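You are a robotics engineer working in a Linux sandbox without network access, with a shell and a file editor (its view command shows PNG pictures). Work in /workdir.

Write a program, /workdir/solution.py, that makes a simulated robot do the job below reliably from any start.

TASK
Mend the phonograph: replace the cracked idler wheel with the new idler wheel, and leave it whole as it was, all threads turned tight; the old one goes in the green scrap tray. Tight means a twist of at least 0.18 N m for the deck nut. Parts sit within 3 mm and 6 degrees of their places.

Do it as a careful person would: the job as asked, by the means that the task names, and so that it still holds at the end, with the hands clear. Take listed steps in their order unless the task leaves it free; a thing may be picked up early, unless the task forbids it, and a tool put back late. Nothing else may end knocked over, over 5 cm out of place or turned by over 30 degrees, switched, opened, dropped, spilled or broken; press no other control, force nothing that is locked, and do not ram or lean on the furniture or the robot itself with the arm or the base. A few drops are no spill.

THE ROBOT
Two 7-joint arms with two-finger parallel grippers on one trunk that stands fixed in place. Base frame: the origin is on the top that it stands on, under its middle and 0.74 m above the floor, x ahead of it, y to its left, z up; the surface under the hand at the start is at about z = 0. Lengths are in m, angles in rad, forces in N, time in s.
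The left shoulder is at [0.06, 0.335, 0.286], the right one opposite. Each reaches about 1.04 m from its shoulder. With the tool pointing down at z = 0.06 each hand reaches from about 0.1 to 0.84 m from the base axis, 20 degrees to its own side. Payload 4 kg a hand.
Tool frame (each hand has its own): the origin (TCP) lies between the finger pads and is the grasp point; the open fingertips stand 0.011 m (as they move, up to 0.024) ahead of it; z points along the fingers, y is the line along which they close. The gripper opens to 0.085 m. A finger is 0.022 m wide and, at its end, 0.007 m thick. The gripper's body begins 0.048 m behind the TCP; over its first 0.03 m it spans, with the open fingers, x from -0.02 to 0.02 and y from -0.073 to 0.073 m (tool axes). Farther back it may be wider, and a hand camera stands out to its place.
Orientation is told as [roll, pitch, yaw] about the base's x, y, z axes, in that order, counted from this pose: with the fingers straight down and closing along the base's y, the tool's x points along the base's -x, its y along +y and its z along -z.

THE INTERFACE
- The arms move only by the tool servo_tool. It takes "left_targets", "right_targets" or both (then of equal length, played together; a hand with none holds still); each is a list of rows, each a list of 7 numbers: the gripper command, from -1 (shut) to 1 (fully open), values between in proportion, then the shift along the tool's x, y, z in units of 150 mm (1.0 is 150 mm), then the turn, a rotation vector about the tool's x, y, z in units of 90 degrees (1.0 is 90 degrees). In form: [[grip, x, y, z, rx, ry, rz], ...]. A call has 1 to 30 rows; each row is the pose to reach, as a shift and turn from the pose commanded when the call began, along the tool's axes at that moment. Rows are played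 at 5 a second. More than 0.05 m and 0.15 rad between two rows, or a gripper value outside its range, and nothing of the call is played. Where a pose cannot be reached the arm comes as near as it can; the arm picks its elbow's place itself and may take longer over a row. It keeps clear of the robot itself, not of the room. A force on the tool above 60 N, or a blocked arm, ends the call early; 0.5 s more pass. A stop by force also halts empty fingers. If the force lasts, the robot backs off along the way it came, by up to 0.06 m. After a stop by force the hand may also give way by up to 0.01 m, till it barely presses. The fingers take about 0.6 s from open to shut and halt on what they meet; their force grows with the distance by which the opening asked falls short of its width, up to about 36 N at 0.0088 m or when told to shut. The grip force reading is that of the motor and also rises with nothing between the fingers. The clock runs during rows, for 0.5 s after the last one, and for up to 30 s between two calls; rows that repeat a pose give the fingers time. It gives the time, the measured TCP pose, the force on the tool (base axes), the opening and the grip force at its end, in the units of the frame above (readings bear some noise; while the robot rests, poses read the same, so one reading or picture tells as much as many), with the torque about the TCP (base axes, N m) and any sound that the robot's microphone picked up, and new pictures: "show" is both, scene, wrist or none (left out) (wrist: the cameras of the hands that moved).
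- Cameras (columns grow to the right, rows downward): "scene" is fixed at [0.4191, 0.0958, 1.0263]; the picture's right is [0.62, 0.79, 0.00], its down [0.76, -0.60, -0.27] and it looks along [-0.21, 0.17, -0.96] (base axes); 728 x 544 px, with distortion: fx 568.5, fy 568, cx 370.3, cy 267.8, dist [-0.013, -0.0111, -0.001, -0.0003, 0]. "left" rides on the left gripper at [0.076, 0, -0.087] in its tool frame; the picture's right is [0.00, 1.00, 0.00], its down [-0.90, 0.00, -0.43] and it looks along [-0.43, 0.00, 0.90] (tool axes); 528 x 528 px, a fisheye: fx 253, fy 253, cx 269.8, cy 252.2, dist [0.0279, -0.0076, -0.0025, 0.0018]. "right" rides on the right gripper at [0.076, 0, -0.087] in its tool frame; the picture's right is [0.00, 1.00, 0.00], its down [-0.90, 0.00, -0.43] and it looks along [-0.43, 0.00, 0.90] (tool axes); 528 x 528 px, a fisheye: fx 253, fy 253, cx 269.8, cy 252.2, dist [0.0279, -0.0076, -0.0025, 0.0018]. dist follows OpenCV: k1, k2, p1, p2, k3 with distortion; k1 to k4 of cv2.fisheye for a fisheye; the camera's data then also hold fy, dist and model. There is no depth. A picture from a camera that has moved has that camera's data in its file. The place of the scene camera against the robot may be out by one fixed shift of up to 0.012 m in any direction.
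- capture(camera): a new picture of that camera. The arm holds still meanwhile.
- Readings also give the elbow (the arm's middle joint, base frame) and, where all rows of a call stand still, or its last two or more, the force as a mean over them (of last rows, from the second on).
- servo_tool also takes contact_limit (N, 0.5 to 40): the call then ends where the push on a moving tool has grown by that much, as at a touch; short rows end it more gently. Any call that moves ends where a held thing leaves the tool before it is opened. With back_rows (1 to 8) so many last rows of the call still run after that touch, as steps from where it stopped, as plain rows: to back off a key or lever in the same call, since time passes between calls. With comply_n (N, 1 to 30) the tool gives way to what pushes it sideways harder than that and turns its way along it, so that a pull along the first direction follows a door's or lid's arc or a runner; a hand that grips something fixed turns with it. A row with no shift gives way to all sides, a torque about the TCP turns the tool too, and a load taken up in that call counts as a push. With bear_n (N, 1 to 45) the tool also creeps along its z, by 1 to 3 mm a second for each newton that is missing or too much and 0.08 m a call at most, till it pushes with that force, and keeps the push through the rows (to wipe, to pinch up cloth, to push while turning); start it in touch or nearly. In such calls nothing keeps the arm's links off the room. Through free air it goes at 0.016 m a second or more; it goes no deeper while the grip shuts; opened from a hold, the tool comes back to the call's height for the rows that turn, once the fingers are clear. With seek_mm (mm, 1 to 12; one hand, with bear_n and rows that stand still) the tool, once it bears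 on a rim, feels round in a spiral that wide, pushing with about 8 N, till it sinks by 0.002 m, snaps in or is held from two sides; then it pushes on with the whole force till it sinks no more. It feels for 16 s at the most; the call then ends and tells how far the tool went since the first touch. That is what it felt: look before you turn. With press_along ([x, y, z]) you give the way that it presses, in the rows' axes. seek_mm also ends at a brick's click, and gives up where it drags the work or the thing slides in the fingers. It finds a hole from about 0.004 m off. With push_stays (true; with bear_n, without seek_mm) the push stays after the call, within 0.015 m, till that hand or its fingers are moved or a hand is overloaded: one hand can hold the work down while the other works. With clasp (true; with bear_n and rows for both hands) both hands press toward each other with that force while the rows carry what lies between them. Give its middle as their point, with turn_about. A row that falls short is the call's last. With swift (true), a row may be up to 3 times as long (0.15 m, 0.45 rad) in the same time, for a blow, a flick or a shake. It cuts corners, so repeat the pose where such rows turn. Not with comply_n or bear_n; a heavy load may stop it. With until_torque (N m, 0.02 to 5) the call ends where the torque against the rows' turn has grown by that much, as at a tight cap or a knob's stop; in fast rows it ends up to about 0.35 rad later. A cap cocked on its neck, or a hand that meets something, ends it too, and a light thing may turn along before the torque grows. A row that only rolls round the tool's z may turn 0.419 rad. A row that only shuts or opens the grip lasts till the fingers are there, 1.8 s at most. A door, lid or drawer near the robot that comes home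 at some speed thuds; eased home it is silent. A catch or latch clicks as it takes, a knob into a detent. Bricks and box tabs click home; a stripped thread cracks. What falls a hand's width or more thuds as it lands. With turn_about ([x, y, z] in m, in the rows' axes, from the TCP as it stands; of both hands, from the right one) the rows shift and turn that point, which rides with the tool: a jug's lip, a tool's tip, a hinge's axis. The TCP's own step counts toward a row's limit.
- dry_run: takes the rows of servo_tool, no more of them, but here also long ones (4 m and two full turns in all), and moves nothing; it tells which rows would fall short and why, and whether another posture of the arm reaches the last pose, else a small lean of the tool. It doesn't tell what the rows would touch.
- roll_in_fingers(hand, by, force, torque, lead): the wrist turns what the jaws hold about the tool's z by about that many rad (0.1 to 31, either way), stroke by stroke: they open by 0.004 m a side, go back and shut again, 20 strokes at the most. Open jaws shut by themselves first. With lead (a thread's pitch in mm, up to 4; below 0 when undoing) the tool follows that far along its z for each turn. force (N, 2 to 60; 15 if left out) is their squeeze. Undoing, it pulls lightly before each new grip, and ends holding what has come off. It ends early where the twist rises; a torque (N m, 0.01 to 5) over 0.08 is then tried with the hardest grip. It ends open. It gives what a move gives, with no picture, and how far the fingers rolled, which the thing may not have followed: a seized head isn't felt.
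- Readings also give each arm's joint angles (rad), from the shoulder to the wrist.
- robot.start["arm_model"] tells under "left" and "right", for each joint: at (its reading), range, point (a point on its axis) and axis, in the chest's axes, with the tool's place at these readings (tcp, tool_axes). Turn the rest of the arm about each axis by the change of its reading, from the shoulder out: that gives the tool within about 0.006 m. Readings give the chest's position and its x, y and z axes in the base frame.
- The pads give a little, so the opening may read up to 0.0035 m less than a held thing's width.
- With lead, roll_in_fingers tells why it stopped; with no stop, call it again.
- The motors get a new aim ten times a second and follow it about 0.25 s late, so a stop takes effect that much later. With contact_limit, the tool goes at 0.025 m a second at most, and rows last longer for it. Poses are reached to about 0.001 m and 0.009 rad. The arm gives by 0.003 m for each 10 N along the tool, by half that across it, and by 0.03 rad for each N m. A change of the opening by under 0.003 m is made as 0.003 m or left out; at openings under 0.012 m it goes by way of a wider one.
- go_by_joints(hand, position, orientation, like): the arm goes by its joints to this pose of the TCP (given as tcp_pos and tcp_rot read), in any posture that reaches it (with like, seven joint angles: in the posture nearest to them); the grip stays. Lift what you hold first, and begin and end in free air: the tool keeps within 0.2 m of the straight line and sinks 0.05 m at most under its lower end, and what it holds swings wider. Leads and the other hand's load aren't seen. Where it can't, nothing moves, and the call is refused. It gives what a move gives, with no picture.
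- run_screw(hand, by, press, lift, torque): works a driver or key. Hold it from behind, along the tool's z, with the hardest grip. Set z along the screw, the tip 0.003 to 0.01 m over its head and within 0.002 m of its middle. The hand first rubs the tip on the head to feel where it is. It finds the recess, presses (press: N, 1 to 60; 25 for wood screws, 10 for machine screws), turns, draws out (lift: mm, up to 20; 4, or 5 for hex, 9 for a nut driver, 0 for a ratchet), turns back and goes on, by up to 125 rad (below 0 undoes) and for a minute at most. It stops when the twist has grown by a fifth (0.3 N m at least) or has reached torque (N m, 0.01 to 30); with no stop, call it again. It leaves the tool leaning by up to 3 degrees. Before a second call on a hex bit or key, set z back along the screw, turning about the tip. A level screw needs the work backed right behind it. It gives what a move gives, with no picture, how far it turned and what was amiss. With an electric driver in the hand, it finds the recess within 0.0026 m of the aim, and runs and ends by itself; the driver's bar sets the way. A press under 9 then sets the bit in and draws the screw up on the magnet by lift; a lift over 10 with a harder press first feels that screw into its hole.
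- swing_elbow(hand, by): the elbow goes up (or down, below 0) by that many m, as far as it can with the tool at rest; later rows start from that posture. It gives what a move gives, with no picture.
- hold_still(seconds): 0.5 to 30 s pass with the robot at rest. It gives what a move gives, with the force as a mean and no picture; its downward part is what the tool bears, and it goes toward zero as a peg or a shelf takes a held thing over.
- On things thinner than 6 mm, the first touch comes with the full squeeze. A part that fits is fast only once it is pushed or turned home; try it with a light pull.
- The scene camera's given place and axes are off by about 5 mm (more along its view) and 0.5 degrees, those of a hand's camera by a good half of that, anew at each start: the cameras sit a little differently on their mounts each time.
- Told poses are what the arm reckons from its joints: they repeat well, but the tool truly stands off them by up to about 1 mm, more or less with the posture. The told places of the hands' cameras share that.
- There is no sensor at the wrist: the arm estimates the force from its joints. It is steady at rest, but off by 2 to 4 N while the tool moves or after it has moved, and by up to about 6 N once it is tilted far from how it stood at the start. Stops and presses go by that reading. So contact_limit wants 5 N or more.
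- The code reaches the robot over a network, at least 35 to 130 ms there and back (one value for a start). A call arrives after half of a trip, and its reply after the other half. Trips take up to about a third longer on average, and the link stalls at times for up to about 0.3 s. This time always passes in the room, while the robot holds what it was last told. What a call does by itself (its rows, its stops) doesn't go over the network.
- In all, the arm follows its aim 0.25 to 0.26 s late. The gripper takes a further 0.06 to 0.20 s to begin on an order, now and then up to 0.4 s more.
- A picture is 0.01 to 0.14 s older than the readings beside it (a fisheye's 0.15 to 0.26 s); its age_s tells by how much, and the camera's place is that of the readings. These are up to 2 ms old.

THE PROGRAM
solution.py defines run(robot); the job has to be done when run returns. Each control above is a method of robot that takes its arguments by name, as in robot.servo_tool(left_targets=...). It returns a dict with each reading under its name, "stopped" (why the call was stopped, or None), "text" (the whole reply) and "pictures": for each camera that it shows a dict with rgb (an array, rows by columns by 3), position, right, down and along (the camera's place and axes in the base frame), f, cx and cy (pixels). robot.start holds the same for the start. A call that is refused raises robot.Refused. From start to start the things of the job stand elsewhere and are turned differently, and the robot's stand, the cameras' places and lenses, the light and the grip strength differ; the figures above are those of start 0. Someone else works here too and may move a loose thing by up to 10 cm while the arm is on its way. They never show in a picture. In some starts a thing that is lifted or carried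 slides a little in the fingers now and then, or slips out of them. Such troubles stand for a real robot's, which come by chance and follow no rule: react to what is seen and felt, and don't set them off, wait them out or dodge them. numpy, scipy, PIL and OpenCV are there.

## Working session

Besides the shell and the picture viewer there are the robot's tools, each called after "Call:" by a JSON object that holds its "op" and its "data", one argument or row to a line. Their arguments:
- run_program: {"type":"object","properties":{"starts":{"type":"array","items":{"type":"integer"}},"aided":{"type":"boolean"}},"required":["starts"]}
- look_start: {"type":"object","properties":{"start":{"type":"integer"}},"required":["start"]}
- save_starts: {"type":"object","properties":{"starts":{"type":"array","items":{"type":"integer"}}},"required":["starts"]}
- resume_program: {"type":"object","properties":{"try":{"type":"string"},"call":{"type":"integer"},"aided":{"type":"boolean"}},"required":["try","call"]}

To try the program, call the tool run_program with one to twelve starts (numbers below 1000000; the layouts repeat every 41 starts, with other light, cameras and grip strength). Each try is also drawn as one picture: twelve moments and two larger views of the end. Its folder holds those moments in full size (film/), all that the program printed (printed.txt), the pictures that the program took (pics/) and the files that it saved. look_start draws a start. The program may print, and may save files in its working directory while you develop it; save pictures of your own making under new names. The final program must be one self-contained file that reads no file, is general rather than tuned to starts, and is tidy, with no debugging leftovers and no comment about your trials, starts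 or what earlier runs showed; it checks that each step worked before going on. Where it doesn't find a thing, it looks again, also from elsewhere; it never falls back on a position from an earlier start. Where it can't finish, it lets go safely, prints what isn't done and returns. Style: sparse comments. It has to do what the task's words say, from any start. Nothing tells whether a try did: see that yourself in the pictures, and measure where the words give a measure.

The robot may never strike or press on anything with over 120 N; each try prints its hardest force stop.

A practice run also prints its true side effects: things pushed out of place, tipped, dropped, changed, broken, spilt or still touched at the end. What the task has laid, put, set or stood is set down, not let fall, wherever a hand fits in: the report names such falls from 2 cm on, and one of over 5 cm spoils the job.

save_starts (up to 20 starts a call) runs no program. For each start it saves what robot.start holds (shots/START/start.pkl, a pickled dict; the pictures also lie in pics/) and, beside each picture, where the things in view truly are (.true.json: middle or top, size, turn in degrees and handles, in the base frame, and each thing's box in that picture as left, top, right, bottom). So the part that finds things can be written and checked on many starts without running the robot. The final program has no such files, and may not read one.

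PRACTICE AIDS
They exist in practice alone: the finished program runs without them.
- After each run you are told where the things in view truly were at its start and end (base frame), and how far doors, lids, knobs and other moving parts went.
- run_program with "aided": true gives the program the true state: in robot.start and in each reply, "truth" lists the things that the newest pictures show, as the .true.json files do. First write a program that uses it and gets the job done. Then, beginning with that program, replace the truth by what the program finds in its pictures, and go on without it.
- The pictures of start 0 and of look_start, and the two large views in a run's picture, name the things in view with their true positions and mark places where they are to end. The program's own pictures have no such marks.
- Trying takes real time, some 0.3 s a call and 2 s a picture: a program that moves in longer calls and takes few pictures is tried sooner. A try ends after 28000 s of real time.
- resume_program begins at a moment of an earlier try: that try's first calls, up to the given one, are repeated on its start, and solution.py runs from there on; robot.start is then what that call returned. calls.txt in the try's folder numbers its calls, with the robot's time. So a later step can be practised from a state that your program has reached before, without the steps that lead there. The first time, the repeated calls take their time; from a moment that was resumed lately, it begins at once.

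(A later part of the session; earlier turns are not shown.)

```bash
cd /workdir; for f in dev/mk.sh dev/wrap.py dev/x_drop.py dev/x_data.py dev/fell.py dev/l1.py dev/ed.py dev/lib.py; do echo "#### $f"; cat $f; done
```

```text
#### dev/mk.sh
#!/bin/bash
# mk.sh dev|final [extra]
cd /workdir; cat src/[a-z]_*.py > /tmp/sol.py
if [ "$1" = dev ]; then cat dev/wrap.py >> /tmp/sol.py; fi
if [ -n "$2" ]; then cat $2 >> /tmp/sol.py; fi
python -m py_compile /tmp/sol.py && cp /tmp/sol.py solution.py && wc -l solution.py
#### dev/wrap.py


# ================= DEV ONLY =================
import pickle as _pk, sys as _sys, traceback as _tb, time as _tm
np.set_printoptions(precision=2, suppress=True, linewidth=200)
_LOG = open('log.txt', 'w'); _S = dict(t=0, n=0, truth=[], job=None, ev=[])
def _log(*a): _LOG.write(' '.join(str(x) for x in a) + '\n'); _LOG.flush()
def _ctx():
    f, names = _sys._getframe(2), []
    while f:
        if isinstance(f.f_locals.get('self'), (Job, Arm)) and f.f_code.co_name not in ('play', 'bring', 'inner'): names.append(f.f_code.co_name)
        f = f.f_back
    return '/'.join(names[::-1])
_NAMES = {'spindle cap': 'spindle cap', 'adaptor ring': 'singles adaptor ring', 'platter': 'turntable platter', 'rear nut': 'deck nut', 'front nut': 'deck nut', 'deck plate': 'deck plate', 'keeper cap': 'keeper', 'old wheel': 'cracked idler', 'new wheel': 'new idler'}
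def _true(part, near):
    c = [t for t in _S['truth'] or [] if _NAMES[part.name] in t['name'] and 'centre' in t and 'goal' not in t['name']]
    if not c: return None
    t = min(c, key=lambda t: np.linalg.norm(np.array(t['centre'][:2]) - near[:2]))
    return np.array([*t['centre'][:2], t['foot_top_z'][0], np.radians(t['yaw'])]), t['tilt']
def _cmp(part, pose):
    t = None if pose is None else _true(part, pose)
    return '' if t is None else f"est-true {((pose - t[0])[:3] * 1e3).round(1)} yaw {np.degrees(wrap(pose[3] - t[0][3])):.1f} tilt {t[1]}"
class _Proxy:
    def __init__(s, r): s._r = r; s.start = r.start; s.Refused = r.Refused
    def __getattr__(s, name):
        def inner(**kw):
            ctx = _ctx()
            try: r = getattr(s._r, name)(**kw)
            except s.Refused as e:
                _log('REFUSED', name, ctx, e); raise
            _S['n'] += 1; _S['t'] = r.get('time_s', _S['t'])
            if name == 'capture':
                if kw['camera'] == 'scene': _log(_S['n'], _S['t'], 'scene'); _pk.dump(None, open(f"v{_S['n']:03d}.pkl", 'wb')); return r
                _S['truth'] = r.get('truth'); job = _S['job']; arm = job.arms.get(kw['camera']); pic = r['pictures'][kw['camera']]
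                st = dict(case=job.bench.case, tray=job.bench.tray, leaflet=job.bench.leaflet, parts={n: (p.seated, p.pose, p.undone) for n, p in job.bench.parts.items()}, held=job.held and job.held.name, foot=job.foot)
                _pk.dump({**pic, 'rgb': None, 'truth': r.get('truth'), 'pose': arm.pose, 'width': arm.width, 'mount': arm.mount, 'state': st, 'ctx': ctx, 'hand': arm.hand, 'n': _S['n']}, open(f"v{_S['n']:03d}.pkl", 'wb'))
                _log(_S['n'], _S['t'], ctx); return r
            h = kw.get('hand') or ('left' if 'left_targets' in kw else 'right')
            ex = [l for l in r['text'].split('\n') if not l.startswith(('time_s', 'left', 'right', 'chest', 'stops so far', 'truth'))]
            _log(_S['n'], _S['t'], ctx, h[0], len(kw.get(h + '_targets', [])), r[h + '_tcp_pos'], r[h + '_tcp_rot'], 'F', r[h + '_ft_force'], 'Tz', r[h + '_wrist_torque'][2], 'w', r[h + '_grip_width'], 'gf', r[h + '_grasp_force'], 'q3,7', r[h + '_joint angles'][2], r[h + '_joint angles'][6], ' | '.join(ex)[:230])
            return r
        return inner
def _hook(owner, name, after):
    old = getattr(owner, name) if isinstance(owner, type) else owner[name]
    def inner(*a, **k):
        r = old(*a, **k); after(r, *a, **k); return r
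    if isinstance(owner, type): setattr(owner, name, inner)
    else: owner[name] = inner
_G = globals()
_hook(Job, '__init__', lambda r, job, robot: _S.update(job=job))
_hook(_G, 'choose', lambda r, b, p, g, *a: _log('## PLAN', p.name, g, '->', r.goal, r.hand, 'lean', round(np.degrees(r.lean)), 'turn', round(np.degrees(r.turn)), r.target))
_hook(_G, 'fit_part', lambda r, p, v, pose, *a: _log('   fit', p.name, 'moved', ((r[0] - pose)[:3] * 1e3).round(1), round(np.degrees((r[0] - pose)[3]), 2), 'sup', round(float(r[1]), 2), _cmp(p, r[0])))
_hook(_G, 'fit_held', lambda r, p, v, pose: _log('   fit', p.name, 'moved', ((r[0] - pose)[:3] * 1e3).round(1), round(np.degrees((r[0] - pose)[3]), 2), 'sup', round(float(r[1]), 2), _cmp(p, r[0])))
_hook(_G, 'refine', lambda r, v, e, pose, *a, **k: len(e) > 200 and not (len(a) and a[0][2]) and _log('   refine', len(v), 'moved', ((r[0] - pose)[:3] * 1e3).round(1), round(np.degrees((r[0] - pose)[3]), 2), 'sup', round(r[2], 2), ('mount', (r[1] * 1e3).round(1)) if len(v) > 1 else ''))
_hook(_G, 'sweep', lambda r, v, p, c, reach, step, *a: _log('   sweep', p[0][0], len(v), reach, step, r[0], round(float(r[1]), 2)))
def _grip_log(r, job, part, view, plan):
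    ex = np.array([*job.foot_now(), 0]); _log('   held', _cmp(part, ex), 'toolx', job.arm.pose[1][:2, 0])
_hook(Job, 'sight_grip', _grip_log)
def _seat_log(r, job, part, seat, plan):
    t = _true(job.bench.parts['deck plate' if part.seat[2] > 0.056 else 'new wheel'], seat)
    _log('   on pin', part.name, 'foot-seat', ((job.foot_now() - seat[:3]) * 1e3).round(1), 'case-true', '' if t is None or part.seat[2] < 0.056 else ((job.bench.case - t[0])[:2] * 1e3).round(1))
_hook(Job, 'thread_on', _seat_log)
_hook(Bench, 'chart', lambda r, b, v: _pk.dump((b.map_centre, b.room, b.doubt, b.bins, b.leaflet), open('map.pkl', 'wb')))
_hook(Job, 'bring', lambda r, job, n, g: _log('## DONE', n, g, _S['t']))
_print = print
def print(*a): _log('!!', *a); _print(f"[{_S['n']}]", *a)
_run = run
def run(robot):
    try: _run(_Proxy(robot))
    except Exception: _log(_tb.format_exc()); _print(_tb.format_exc()[-900:])
    _print('end', _S['t'], 's', _S['n'], 'calls, cpu', round(_tm.process_time()))
#### dev/x_drop.py

# ---- induced drops (practice only)
_D = dict(armed=False, rng=None, left=DROPS, k=0)
def _after_take(r, job, part, plan):
    if _D['rng'] is None: _D['rng'] = np.random.default_rng(int(abs(job.robot.start['left_joint angles'][0]) * 1e4 + job.robot.start['pictures']['scene']['rgb'].sum()) + SEED)
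    _D['armed'] = _D['left'] > 0 and _D['rng'].random() < CHANCE.get(part.name, CHANCE['*']) and not part.__dict__.get('dropped') == plan.goal
    if _D['armed']: part.dropped = plan.goal
_hook(Job, 'take', _after_take)
_play = Arm.play
def _play_drop(self, poses, **o):
    job = _S['job']
    if _D['armed'] and job.held is not None and self is job.arm and len(poses) > 4:
        _D['armed'] = False; _D['left'] -= 1; rng = _D['rng']
        k = 0 if rng.random() < 0.15 else int(rng.integers(1, min(len(poses) - 3, 13)))
        (pos, rot), rows = self.aim, []
        for i, self.aim in enumerate(poses[:k + 2]):
            rows.append([2 * (job.held.width + 0.012) / FULL_OPENING - 1 if i >= k else -1, *(self.aim[0] - pos) @ rot / 0.15, *Rotation.from_matrix(rot.T @ self.aim[1]).as_rotvec() / (np.pi / 2)])
        self.note(self.robot.servo_tool(**{f"{self.hand}_targets": np.array(rows).tolist()}))
        self.aim = self.pose; _play(self, [self.aim]); self.stopped = 'the held thing left the tool'
        _log('## DROP', job.held.name, 'row', k, 'of', len(poses)); _print('DROP', job.held.name, end='; ')
        return False
    return _play(self, poses, **o)
Arm.play = _play_drop
#### dev/x_data.py
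_search = Job.search
def _search_data(job, part, around):
    bench, arm = job.bench, job.arm
    part.seated, part.pose = False, None
    first = _S['n']
    for view in job.views_of(around, [(0.2, 0.0)]): pass
    t = _true(part, around)
    if t is not None:
        for k, (dx, dy, h, tw) in enumerate([(0.06, 0, 0.16, 0.0), (-0.03, 0.05, 0.16, 1.6), (-0.03, -0.05, 0.16, -1.6)]):
            for view in job.views_of(t[0][:3] + [dx, dy, 0], [(h + 0.04 * (part.is_plate or part.radius > 0.05), tw)]): pass
        t = _true(part, around) or t
    _log('## FELL', part.name, first, _S['n'], 'around', around, t and (t[0].round(3).tolist(), t[1])); _print('z', t and round(t[0][2], 3), 'tilt', t and t[1])
    return _search(job, part, around)
Job.search = _search_data
#### dev/fell.py
exec(open('/workdir/dev/lib.py').read())
import re,os
def cases(pat):
    out=[]
    for f in sorted(glob.glob(f'/workdir/runs/{pat}/log.txt')):
        run=f.split('/')[-2]; last=None
        for l in open(f):
            m=re.match(r'## FELL (.*?) (\d+) (\d+) around \[(.*?)\] (.*)',l)
            if not m or m.group(5).strip()=='None': continue
            t=eval(m.group(5))
            if last and last[0]==m.group(1) and np.linalg.norm(np.array(t[0][:2])-last[1][0][:2])<0.004: continue
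            last=m.group(1),t
            ns=[n for n in range(int(m.group(2))+1,int(m.group(3))+1) if os.path.exists(f'/workdir/runs/{run}/v{n:03d}.pkl')]
            out.append(dict(run=run,name=m.group(1),ns=ns,around=np.array(m.group(4).split(),float),true=np.array(t[0]),tilt=t[1]))
    return out
def tcentre(c):
    for n in c['ns'][::-1]:
        d=pickle.load(open(f"/workdir/runs/{c['run']}/v{n:03d}.pkl",'rb'))
        k=[t for t in d['truth'] or [] if TN[c['name']] in t['name'] and 'centre' in t and 'goal' not in t['name'] and np.linalg.norm(np.array(t['centre'][:2])-c['true'][:2])<0.01]
        if k: return np.array(k[0]['centre'])
if __name__=='__main__':
    ims=[]
    for c in cases(sys.argv[1]):
        p=tcentre(c); print(c['run'],c['name'],c['ns'],'off',(1e3*(p-c['around'][:3])[:2]).round(),p,c['tilt'])
        if c['tilt']==0 and c['run'][-3:] not in('108',): continue
        for n in c['ns'][1:4]:
            big=c['name'] in('deck plate','platter'); v=rv(c['run'],n)
            im=crop(v,p,150 if big else 50,1 if big else 3); cv2.putText(im,f"{c['run'][-3:]} {c['name']} {c['tilt']}",(3,14),0,0.5,(0,0,255),1); ims.append(im)
    save('fell',tile(ims,6))
#### dev/l1.py
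import sys; argv=sys.argv; __name__='x'
exec(open('/workdir/dev/fell.py').read())
def draw(v,part,g,p):
    big=part.is_large; r,k=(150,1) if big else (37,4)
    im=crop(v,p,r,k); c=np.round(v.project(p)).astype(int)
    pts,_=showing(part,(v.camera()[0]-g[2])@g[3])
    for q in v.project(g[2]+pts@g[3].T): cv2.circle(im,tuple(np.round((q-c+r+0.5)*k).astype(int).tolist()),1,(0,0,255),-1)
    return cv2.resize(im,(296,296))
def job(a):
    i,c=a
    b=rbench(c['run'],c['ns'][0]); part=b.parts[c['name']]
    vs=[rv(c['run'],n) for n in c['ns']]; p=tcentre(c); t=time.time()
    r=locate(b,part,vs,np.r_[p+[0.03,-0.04,0],0],0.2); gs=DBG['guesses']
    s=f"{i} {c['run'][4:]} {c['name']:12s} tilt {c['tilt']:3d} sus {[k for k,q in enumerate(DBG['sus']) if np.linalg.norm(q-p)<0.02]} t {time.time()-t:.1f}"
    for k,g in enumerate(gs[:3]):
        mid=g[2]+part.height/2*g[3][:,2]; tl=np.degrees(np.arccos(np.clip(g[3][2,2],-1,1)))
        if k==0: s+=' NONE' if r is None else ' ok  ' if np.linalg.norm(mid-p)<0.004 and min(abs(tl-c['tilt']),abs(180-tl-c['tilt'])+99*('ring' not in part.name))<(3 if part.is_large else 12) else ' BAD '
        s+=f" | {g[0]:.1f} {g[1]:.2f} t{tl:.0f} e{((mid-p)*1e3).round(0).astype(int).tolist()}"
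    print(s,flush=True)
    return [draw(v,part,gs[0],p) for v in vs[-3:]] if gs else []
cs=list(enumerate(cases(argv[1])))
if len(argv)>2: cs=[cs[int(k)] for k in argv[2:]]
cv2.setNumThreads(1)
import multiprocessing as mp
__name__='__main__'; job.__module__='__main__'
with mp.get_context('fork').Pool(2) as P: ims=sum(P.map(job,cs,1),[])
save('l1',tile(ims[:36],6))
#### dev/ed.py
def rep(f,a,b,n=1):
    p='/workdir/src/'+f+'.py' if '/' not in f else f; s=open(p).read()
    assert s.count(a)==n,(f,s.count(a),a)
    open(p,'w').write(s.replace(a,b))
#### dev/lib.py
import sys,glob,pickle,time
sys.path.insert(0,'/workdir/dev')
exec(''.join(open(f).read() for f in sorted(glob.glob('/workdir/src/[a-z]_*.py'))))
from vis import load,save
from world import world
np.set_printoptions(precision=2,suppress=True,linewidth=170)
def mkview(pic,read=None,mount=None):
    read=read or pic['read']; v=View(pic,mount)
    if v.fisheye:
        h=min(HANDS,key=lambda h:np.linalg.norm(np.array(read[h+'_tcp_pos'])-pic['position']))
        v.hand=h; v.pos=np.array(read[h+'_tcp_pos']); v.rot=Rotation.from_euler('xyz',read[h+'_tcp_rot']).as_matrix()@FLIP
        v.hide_hand(v.pos,v.rot,read[h+'_grip_width'])
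    return v
def lv(p,mount=None): return mkview(load(p),mount=mount)
def startviews(s):
    st=load(f'/workdir/shots/{s}/start.pkl'); return [mkview(st['pictures'][c],st) for c in('left','right','scene')]
S12=[0,1,4,6,9,10,16,21,26,29,34,38]
def rv(run,n,mount='own'):
    """view n of a run + its record"""
    import os
    from PIL import Image
    d=pickle.load(open(f'/workdir/runs/{run}/v{n:03d}.pkl','rb'))
    vs=sorted(glob.glob(f'/workdir/runs/{run}/v*.pkl')); f=[p for p in sorted(glob.glob(f'/workdir/runs/{run}/pics/*.png')) if '/000_' not in p]
    d['rgb']=np.array(Image.open(f[vs.index(f'/workdir/runs/{run}/v{n:03d}.pkl')]).convert('RGB'))
    d['position']=d['pose'][0]+d['pose'][1]@[0.076,0,-0.087]
    v=View(d,d['mount'] if isinstance(mount,str) else mount); v.hide_hand(*d['pose'],d['width']); v.d=d
    return v
def crop(v,p,r=40,k=8,edges=None,pose=None,mask=False):
    c=np.round(v.project(np.array(p[:3],float))).astype(int); im=np.pad(v.rgb*(1-0.5*mask*(v.free==0))[...,None],((r,r),(r,r),(0,0)))
    c=np.clip(c,0,[v.rgb.shape[1]-1,v.rgb.shape[0]-1])
    im=cv2.resize(im[c[1]:c[1]+2*r,c[0]:c[0]+2*r].astype(np.uint8),None,fx=k,fy=k,interpolation=cv2.INTER_CUBIC)
    if edges is not None:
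        for ps,col in zip(pose if isinstance(pose,list) else [pose],[(255,0,0),(0,255,0),(0,0,255)]):
            pts,_,_=facing(v,edges,ps)
            for q in v.project(carry(ps,pts)) if len(pts) else []: cv2.circle(im,tuple(np.round((q-c+r+0.5)*k).astype(int).tolist()),2,col,-1)
    return im
def tile(ims,cols):
    ims=ims+[0*ims[0]]*(-len(ims)%cols)
    return np.vstack([np.hstack(ims[i:i+cols]) for i in range(0,len(ims),cols)])
TN={'spindle cap': 'spindle cap', 'adaptor ring': 'singles adaptor ring', 'platter': 'turntable platter', 'rear nut': 'deck nut', 'front nut': 'deck nut', 'deck plate': 'deck plate', 'keeper cap': 'keeper', 'old wheel': 'cracked idler', 'new wheel': 'new idler'}
def tpose(d,name,near=None):
    c=[t for t in d['truth'] or [] if TN.get(name,name) in t['name'] and 'centre' in t and 'goal' not in t['name']]
    if not c: return None
    t=c[0] if near is None else min(c,key=lambda t:np.linalg.norm(np.array(t['centre'][:2])-near[:2]))
    return np.array([*t['centre'][:2],t['foot_top_z'][0],np.radians(t['yaw'])])
def rbench(run,n=None):
    fs=sorted(glob.glob(f'/workdir/runs/{run}/v*.pkl')); f=[p for p in fs if n is None or int(p[4+len(p.rsplit('/',1)[0])-2:-4])<=n][-1]
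    st=pickle.load(open(f,'rb'))['state']; b=Bench(); b.case,b.tray,b.leaflet=st['case'],st['tray'],st['leaflet']
    b.map_centre,b.room,b.doubt,b.bins,_=pickle.load(open(f'/workdir/runs/{run}/map.pkl','rb'))
    for k,(s,p,u) in st['parts'].items(): b.parts[k].seated,b.parts[k].pose,b.parts[k].undone=s,p,u
    return b
```

View /workdir/pics/l1.png

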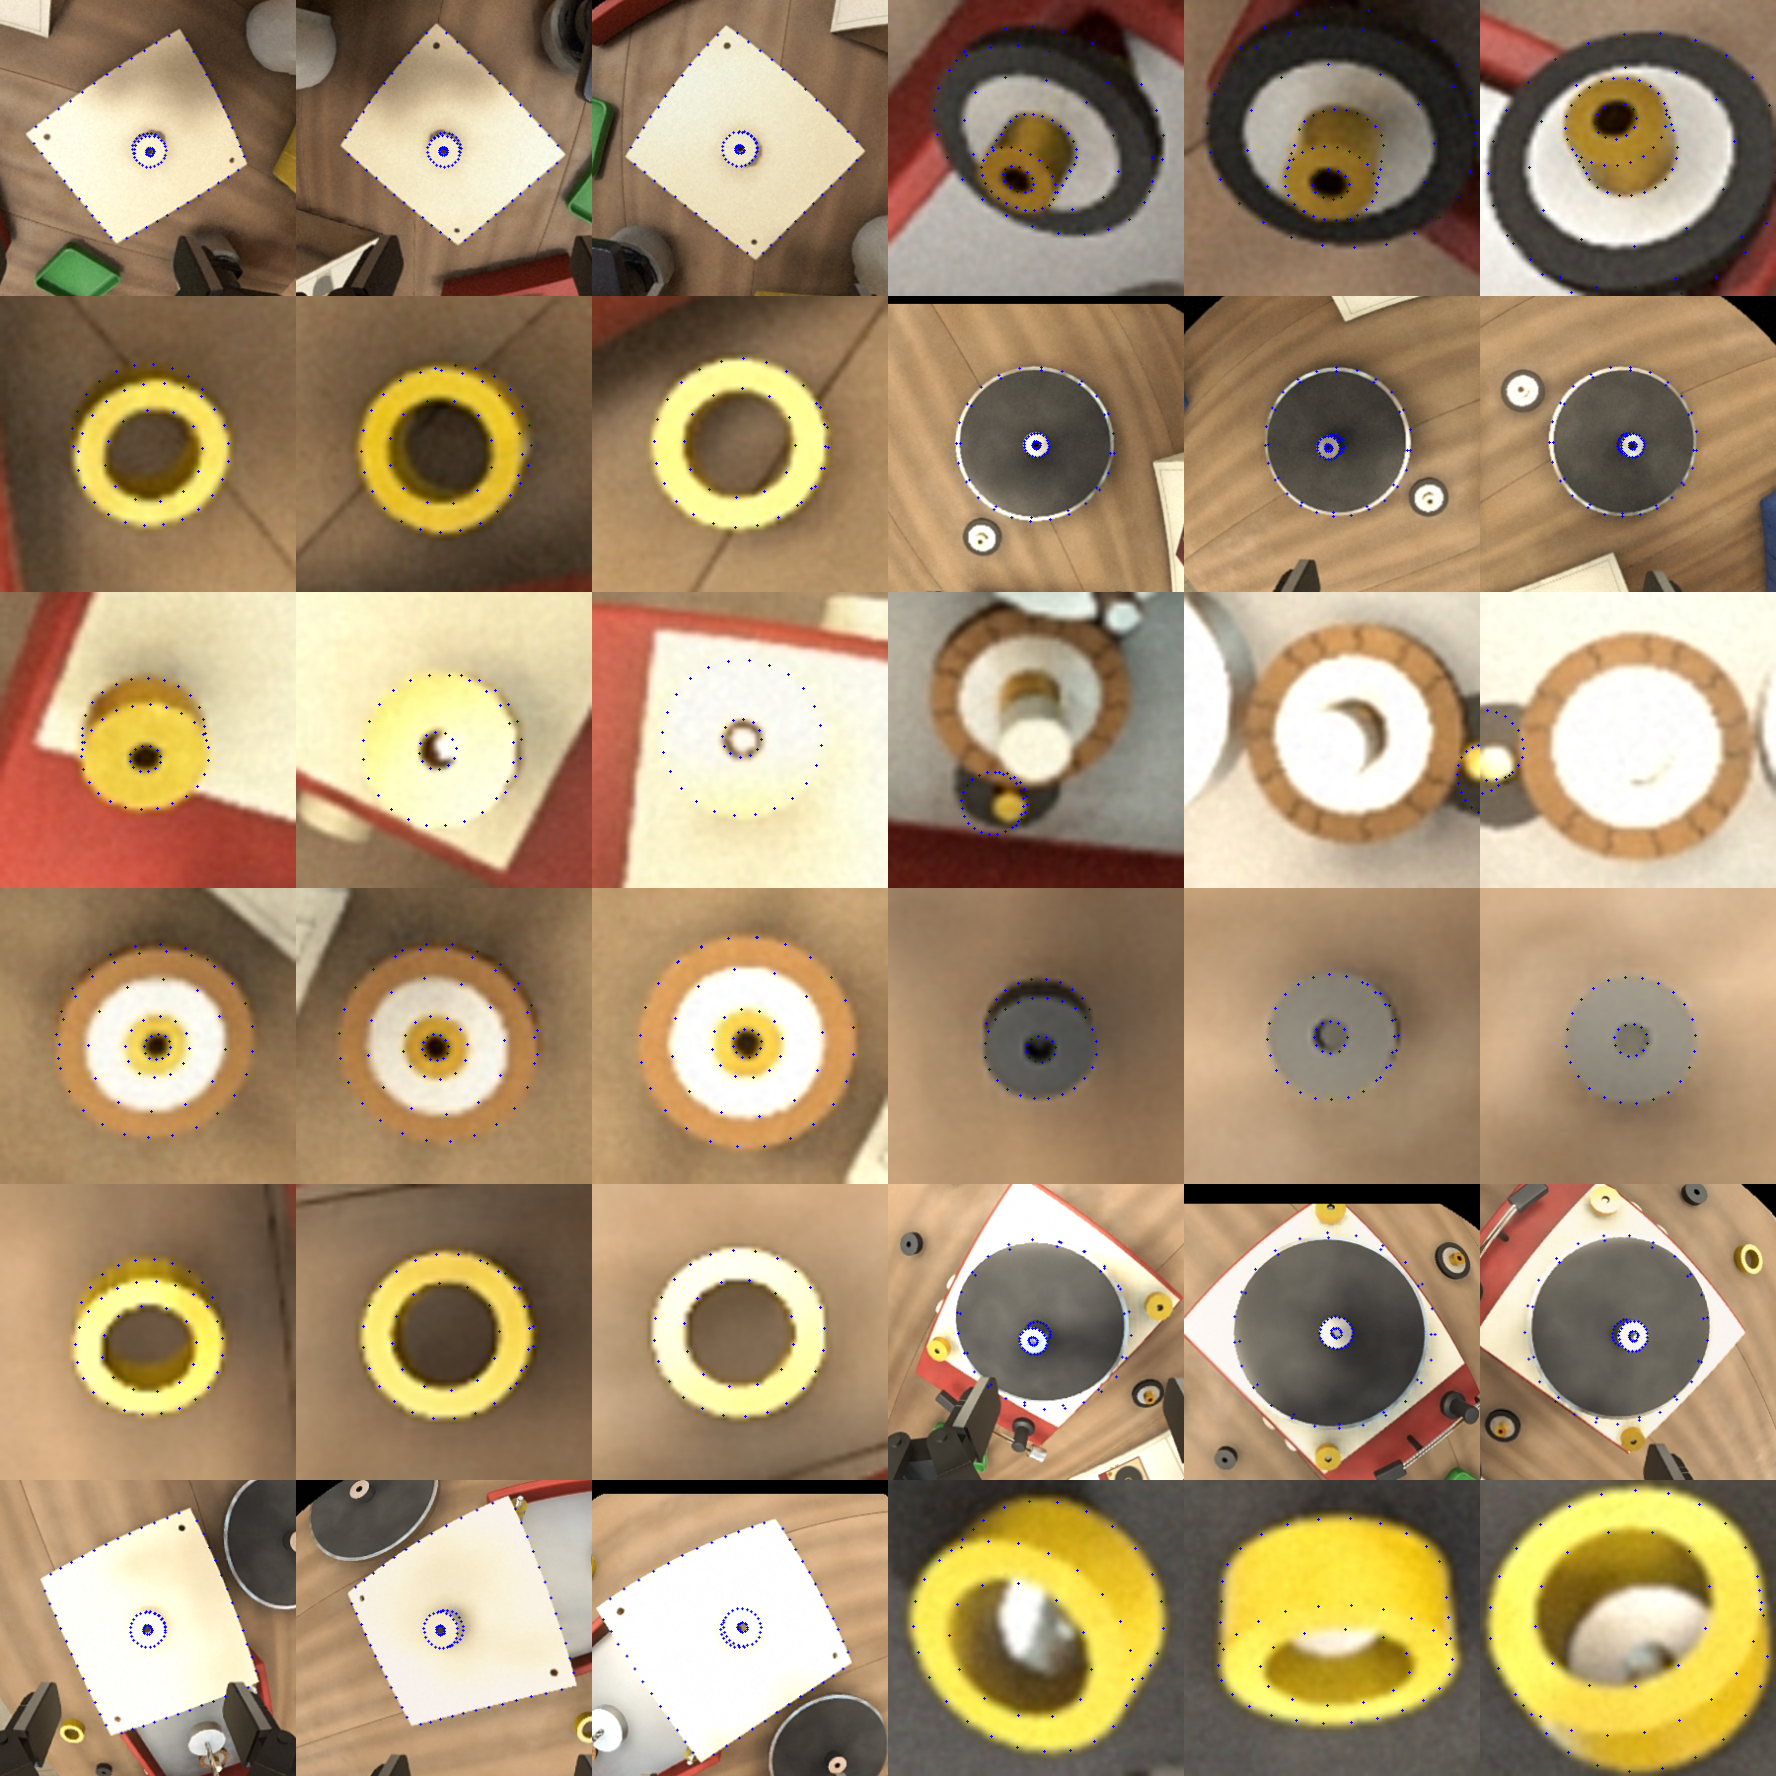

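```bash
cd /workdir; python dev/fell.py '025_*' 2>&1 | tail -40; ls runs | tail -40
```

```text
025_start100 deck plate [169, 171, 173, 175] off [-10.   2.] [ 0.16 -0.13  0.01] 0
025_start100 new wheel [232, 234, 236, 238] off [37. 11.] [0.59 0.04 0.07] 28
025_start101 adaptor ring [68, 70, 72, 74] off [15.  8.] [0.34 0.03 0.01] 0
025_start101 platter [105, 107, 109, 111] off [-13.   7.] [ 0.71 -0.    0.02] 0
025_start101 front nut [231, 233, 235, 237] off [-4. 18.] [0.4  0.25 0.07] 0
025_start101 keeper cap [304, 306, 308, 310] off [-27. -24.] [0.38 0.17 0.05] 0
025_start101 old wheel [342, 344, 346, 348] off [ -11. -122.] [ 0.24 -0.05  0.01] 180
025_start102 spindle cap [55, 57, 59, 61] off [-39.  -9.] [0.41 0.27 0.01] 180
025_start102 adaptor ring [89, 91, 93, 95] off [  3. -43.] [0.52 0.24 0.01] 0
025_start102 platter [126, 128, 130, 132] off [-26.   8.] [0.46 0.09 0.08] 0
025_start102 deck plate [240, 242, 244, 247] off [ 39. -14.] [0.66 0.12 0.04] 17
025_start103 adaptor ring [67, 69, 71, 75] off [ 32. -18.] [ 0.28 -0.3   0.1 ] 37
025_start104 spindle cap [55, 57, 59, 61] off [ 6. 23.] [ 0.36 -0.18  0.09] 180
025_start105 spindle cap [51, 53, 55, 57] off [-49.   2.] [ 0.17 -0.06  0.01] 84
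025_start106 front nut [152, 154, 156, 158] off [8. 3.] [0.34 0.   0.06] 0
025_start106 front nut [318, 320, 322, 324] off [-18.  15.] [0.35 0.01 0.06] 180
025_start106 platter [452, 454, 456, 458] off [32. -5.] [ 0.7  -0.1   0.02] 0
025_start107 adaptor ring [70, 72, 74, 76] off [ 7. -6.] [0.45 0.17 0.01] 0
025_start107 rear nut [144, 146, 148, 150] off [-15.  12.] [0.43 0.07 0.01] 180
025_start108 deck plate [191, 193, 195, 197] off [-12.  36.] [ 0.27 -0.26  0.01] 0
025_start108 keeper cap [229, 231, 233, 235] off [ 23. -60.] [ 0.26 -0.09  0.03] 0
025_start109 adaptor ring [61, 63, 65, 67] off [-7. -6.] [ 0.14 -0.01  0.01] 0
025_start109 platter [99, 101, 103, 105] off [4. 4.] [0.51 0.06 0.02] 0
025_start109 front nut [222, 224, 226, 228] off [-3. -8.] [ 0.43 -0.06  0.01] 0
025_start110 deck plate [172, 174, 176, 178] off [ 72. 193.] [0.57 0.3  0.01] 0
025_start110 old wheel [232, 234, 236, 238] off [ 36. -11.] [0.39 0.04 0.03] 146
025_start111 deck plate [181, 183, 185, 187] off [-35. 121.] [0.32 0.57 0.02] 5
022_start24
022_start25
022_start28
022_start8
023_start41
023_start44
023_start45
023_start47
023_start71
023_start72
023_start73
023_start74
023_start76
023_start77
023_start78
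023_start80
024_start42
024_start43
024_start46
024_start48
024_start49
024_start50
024_start51
024_start52
024_start53
024_start54
024_start55
024_start56
025_start100
025_start101
025_start102
025_start103
025_start104
025_start105
025_start106
025_start107
025_start108
025_start109
025_start110
025_start111
```

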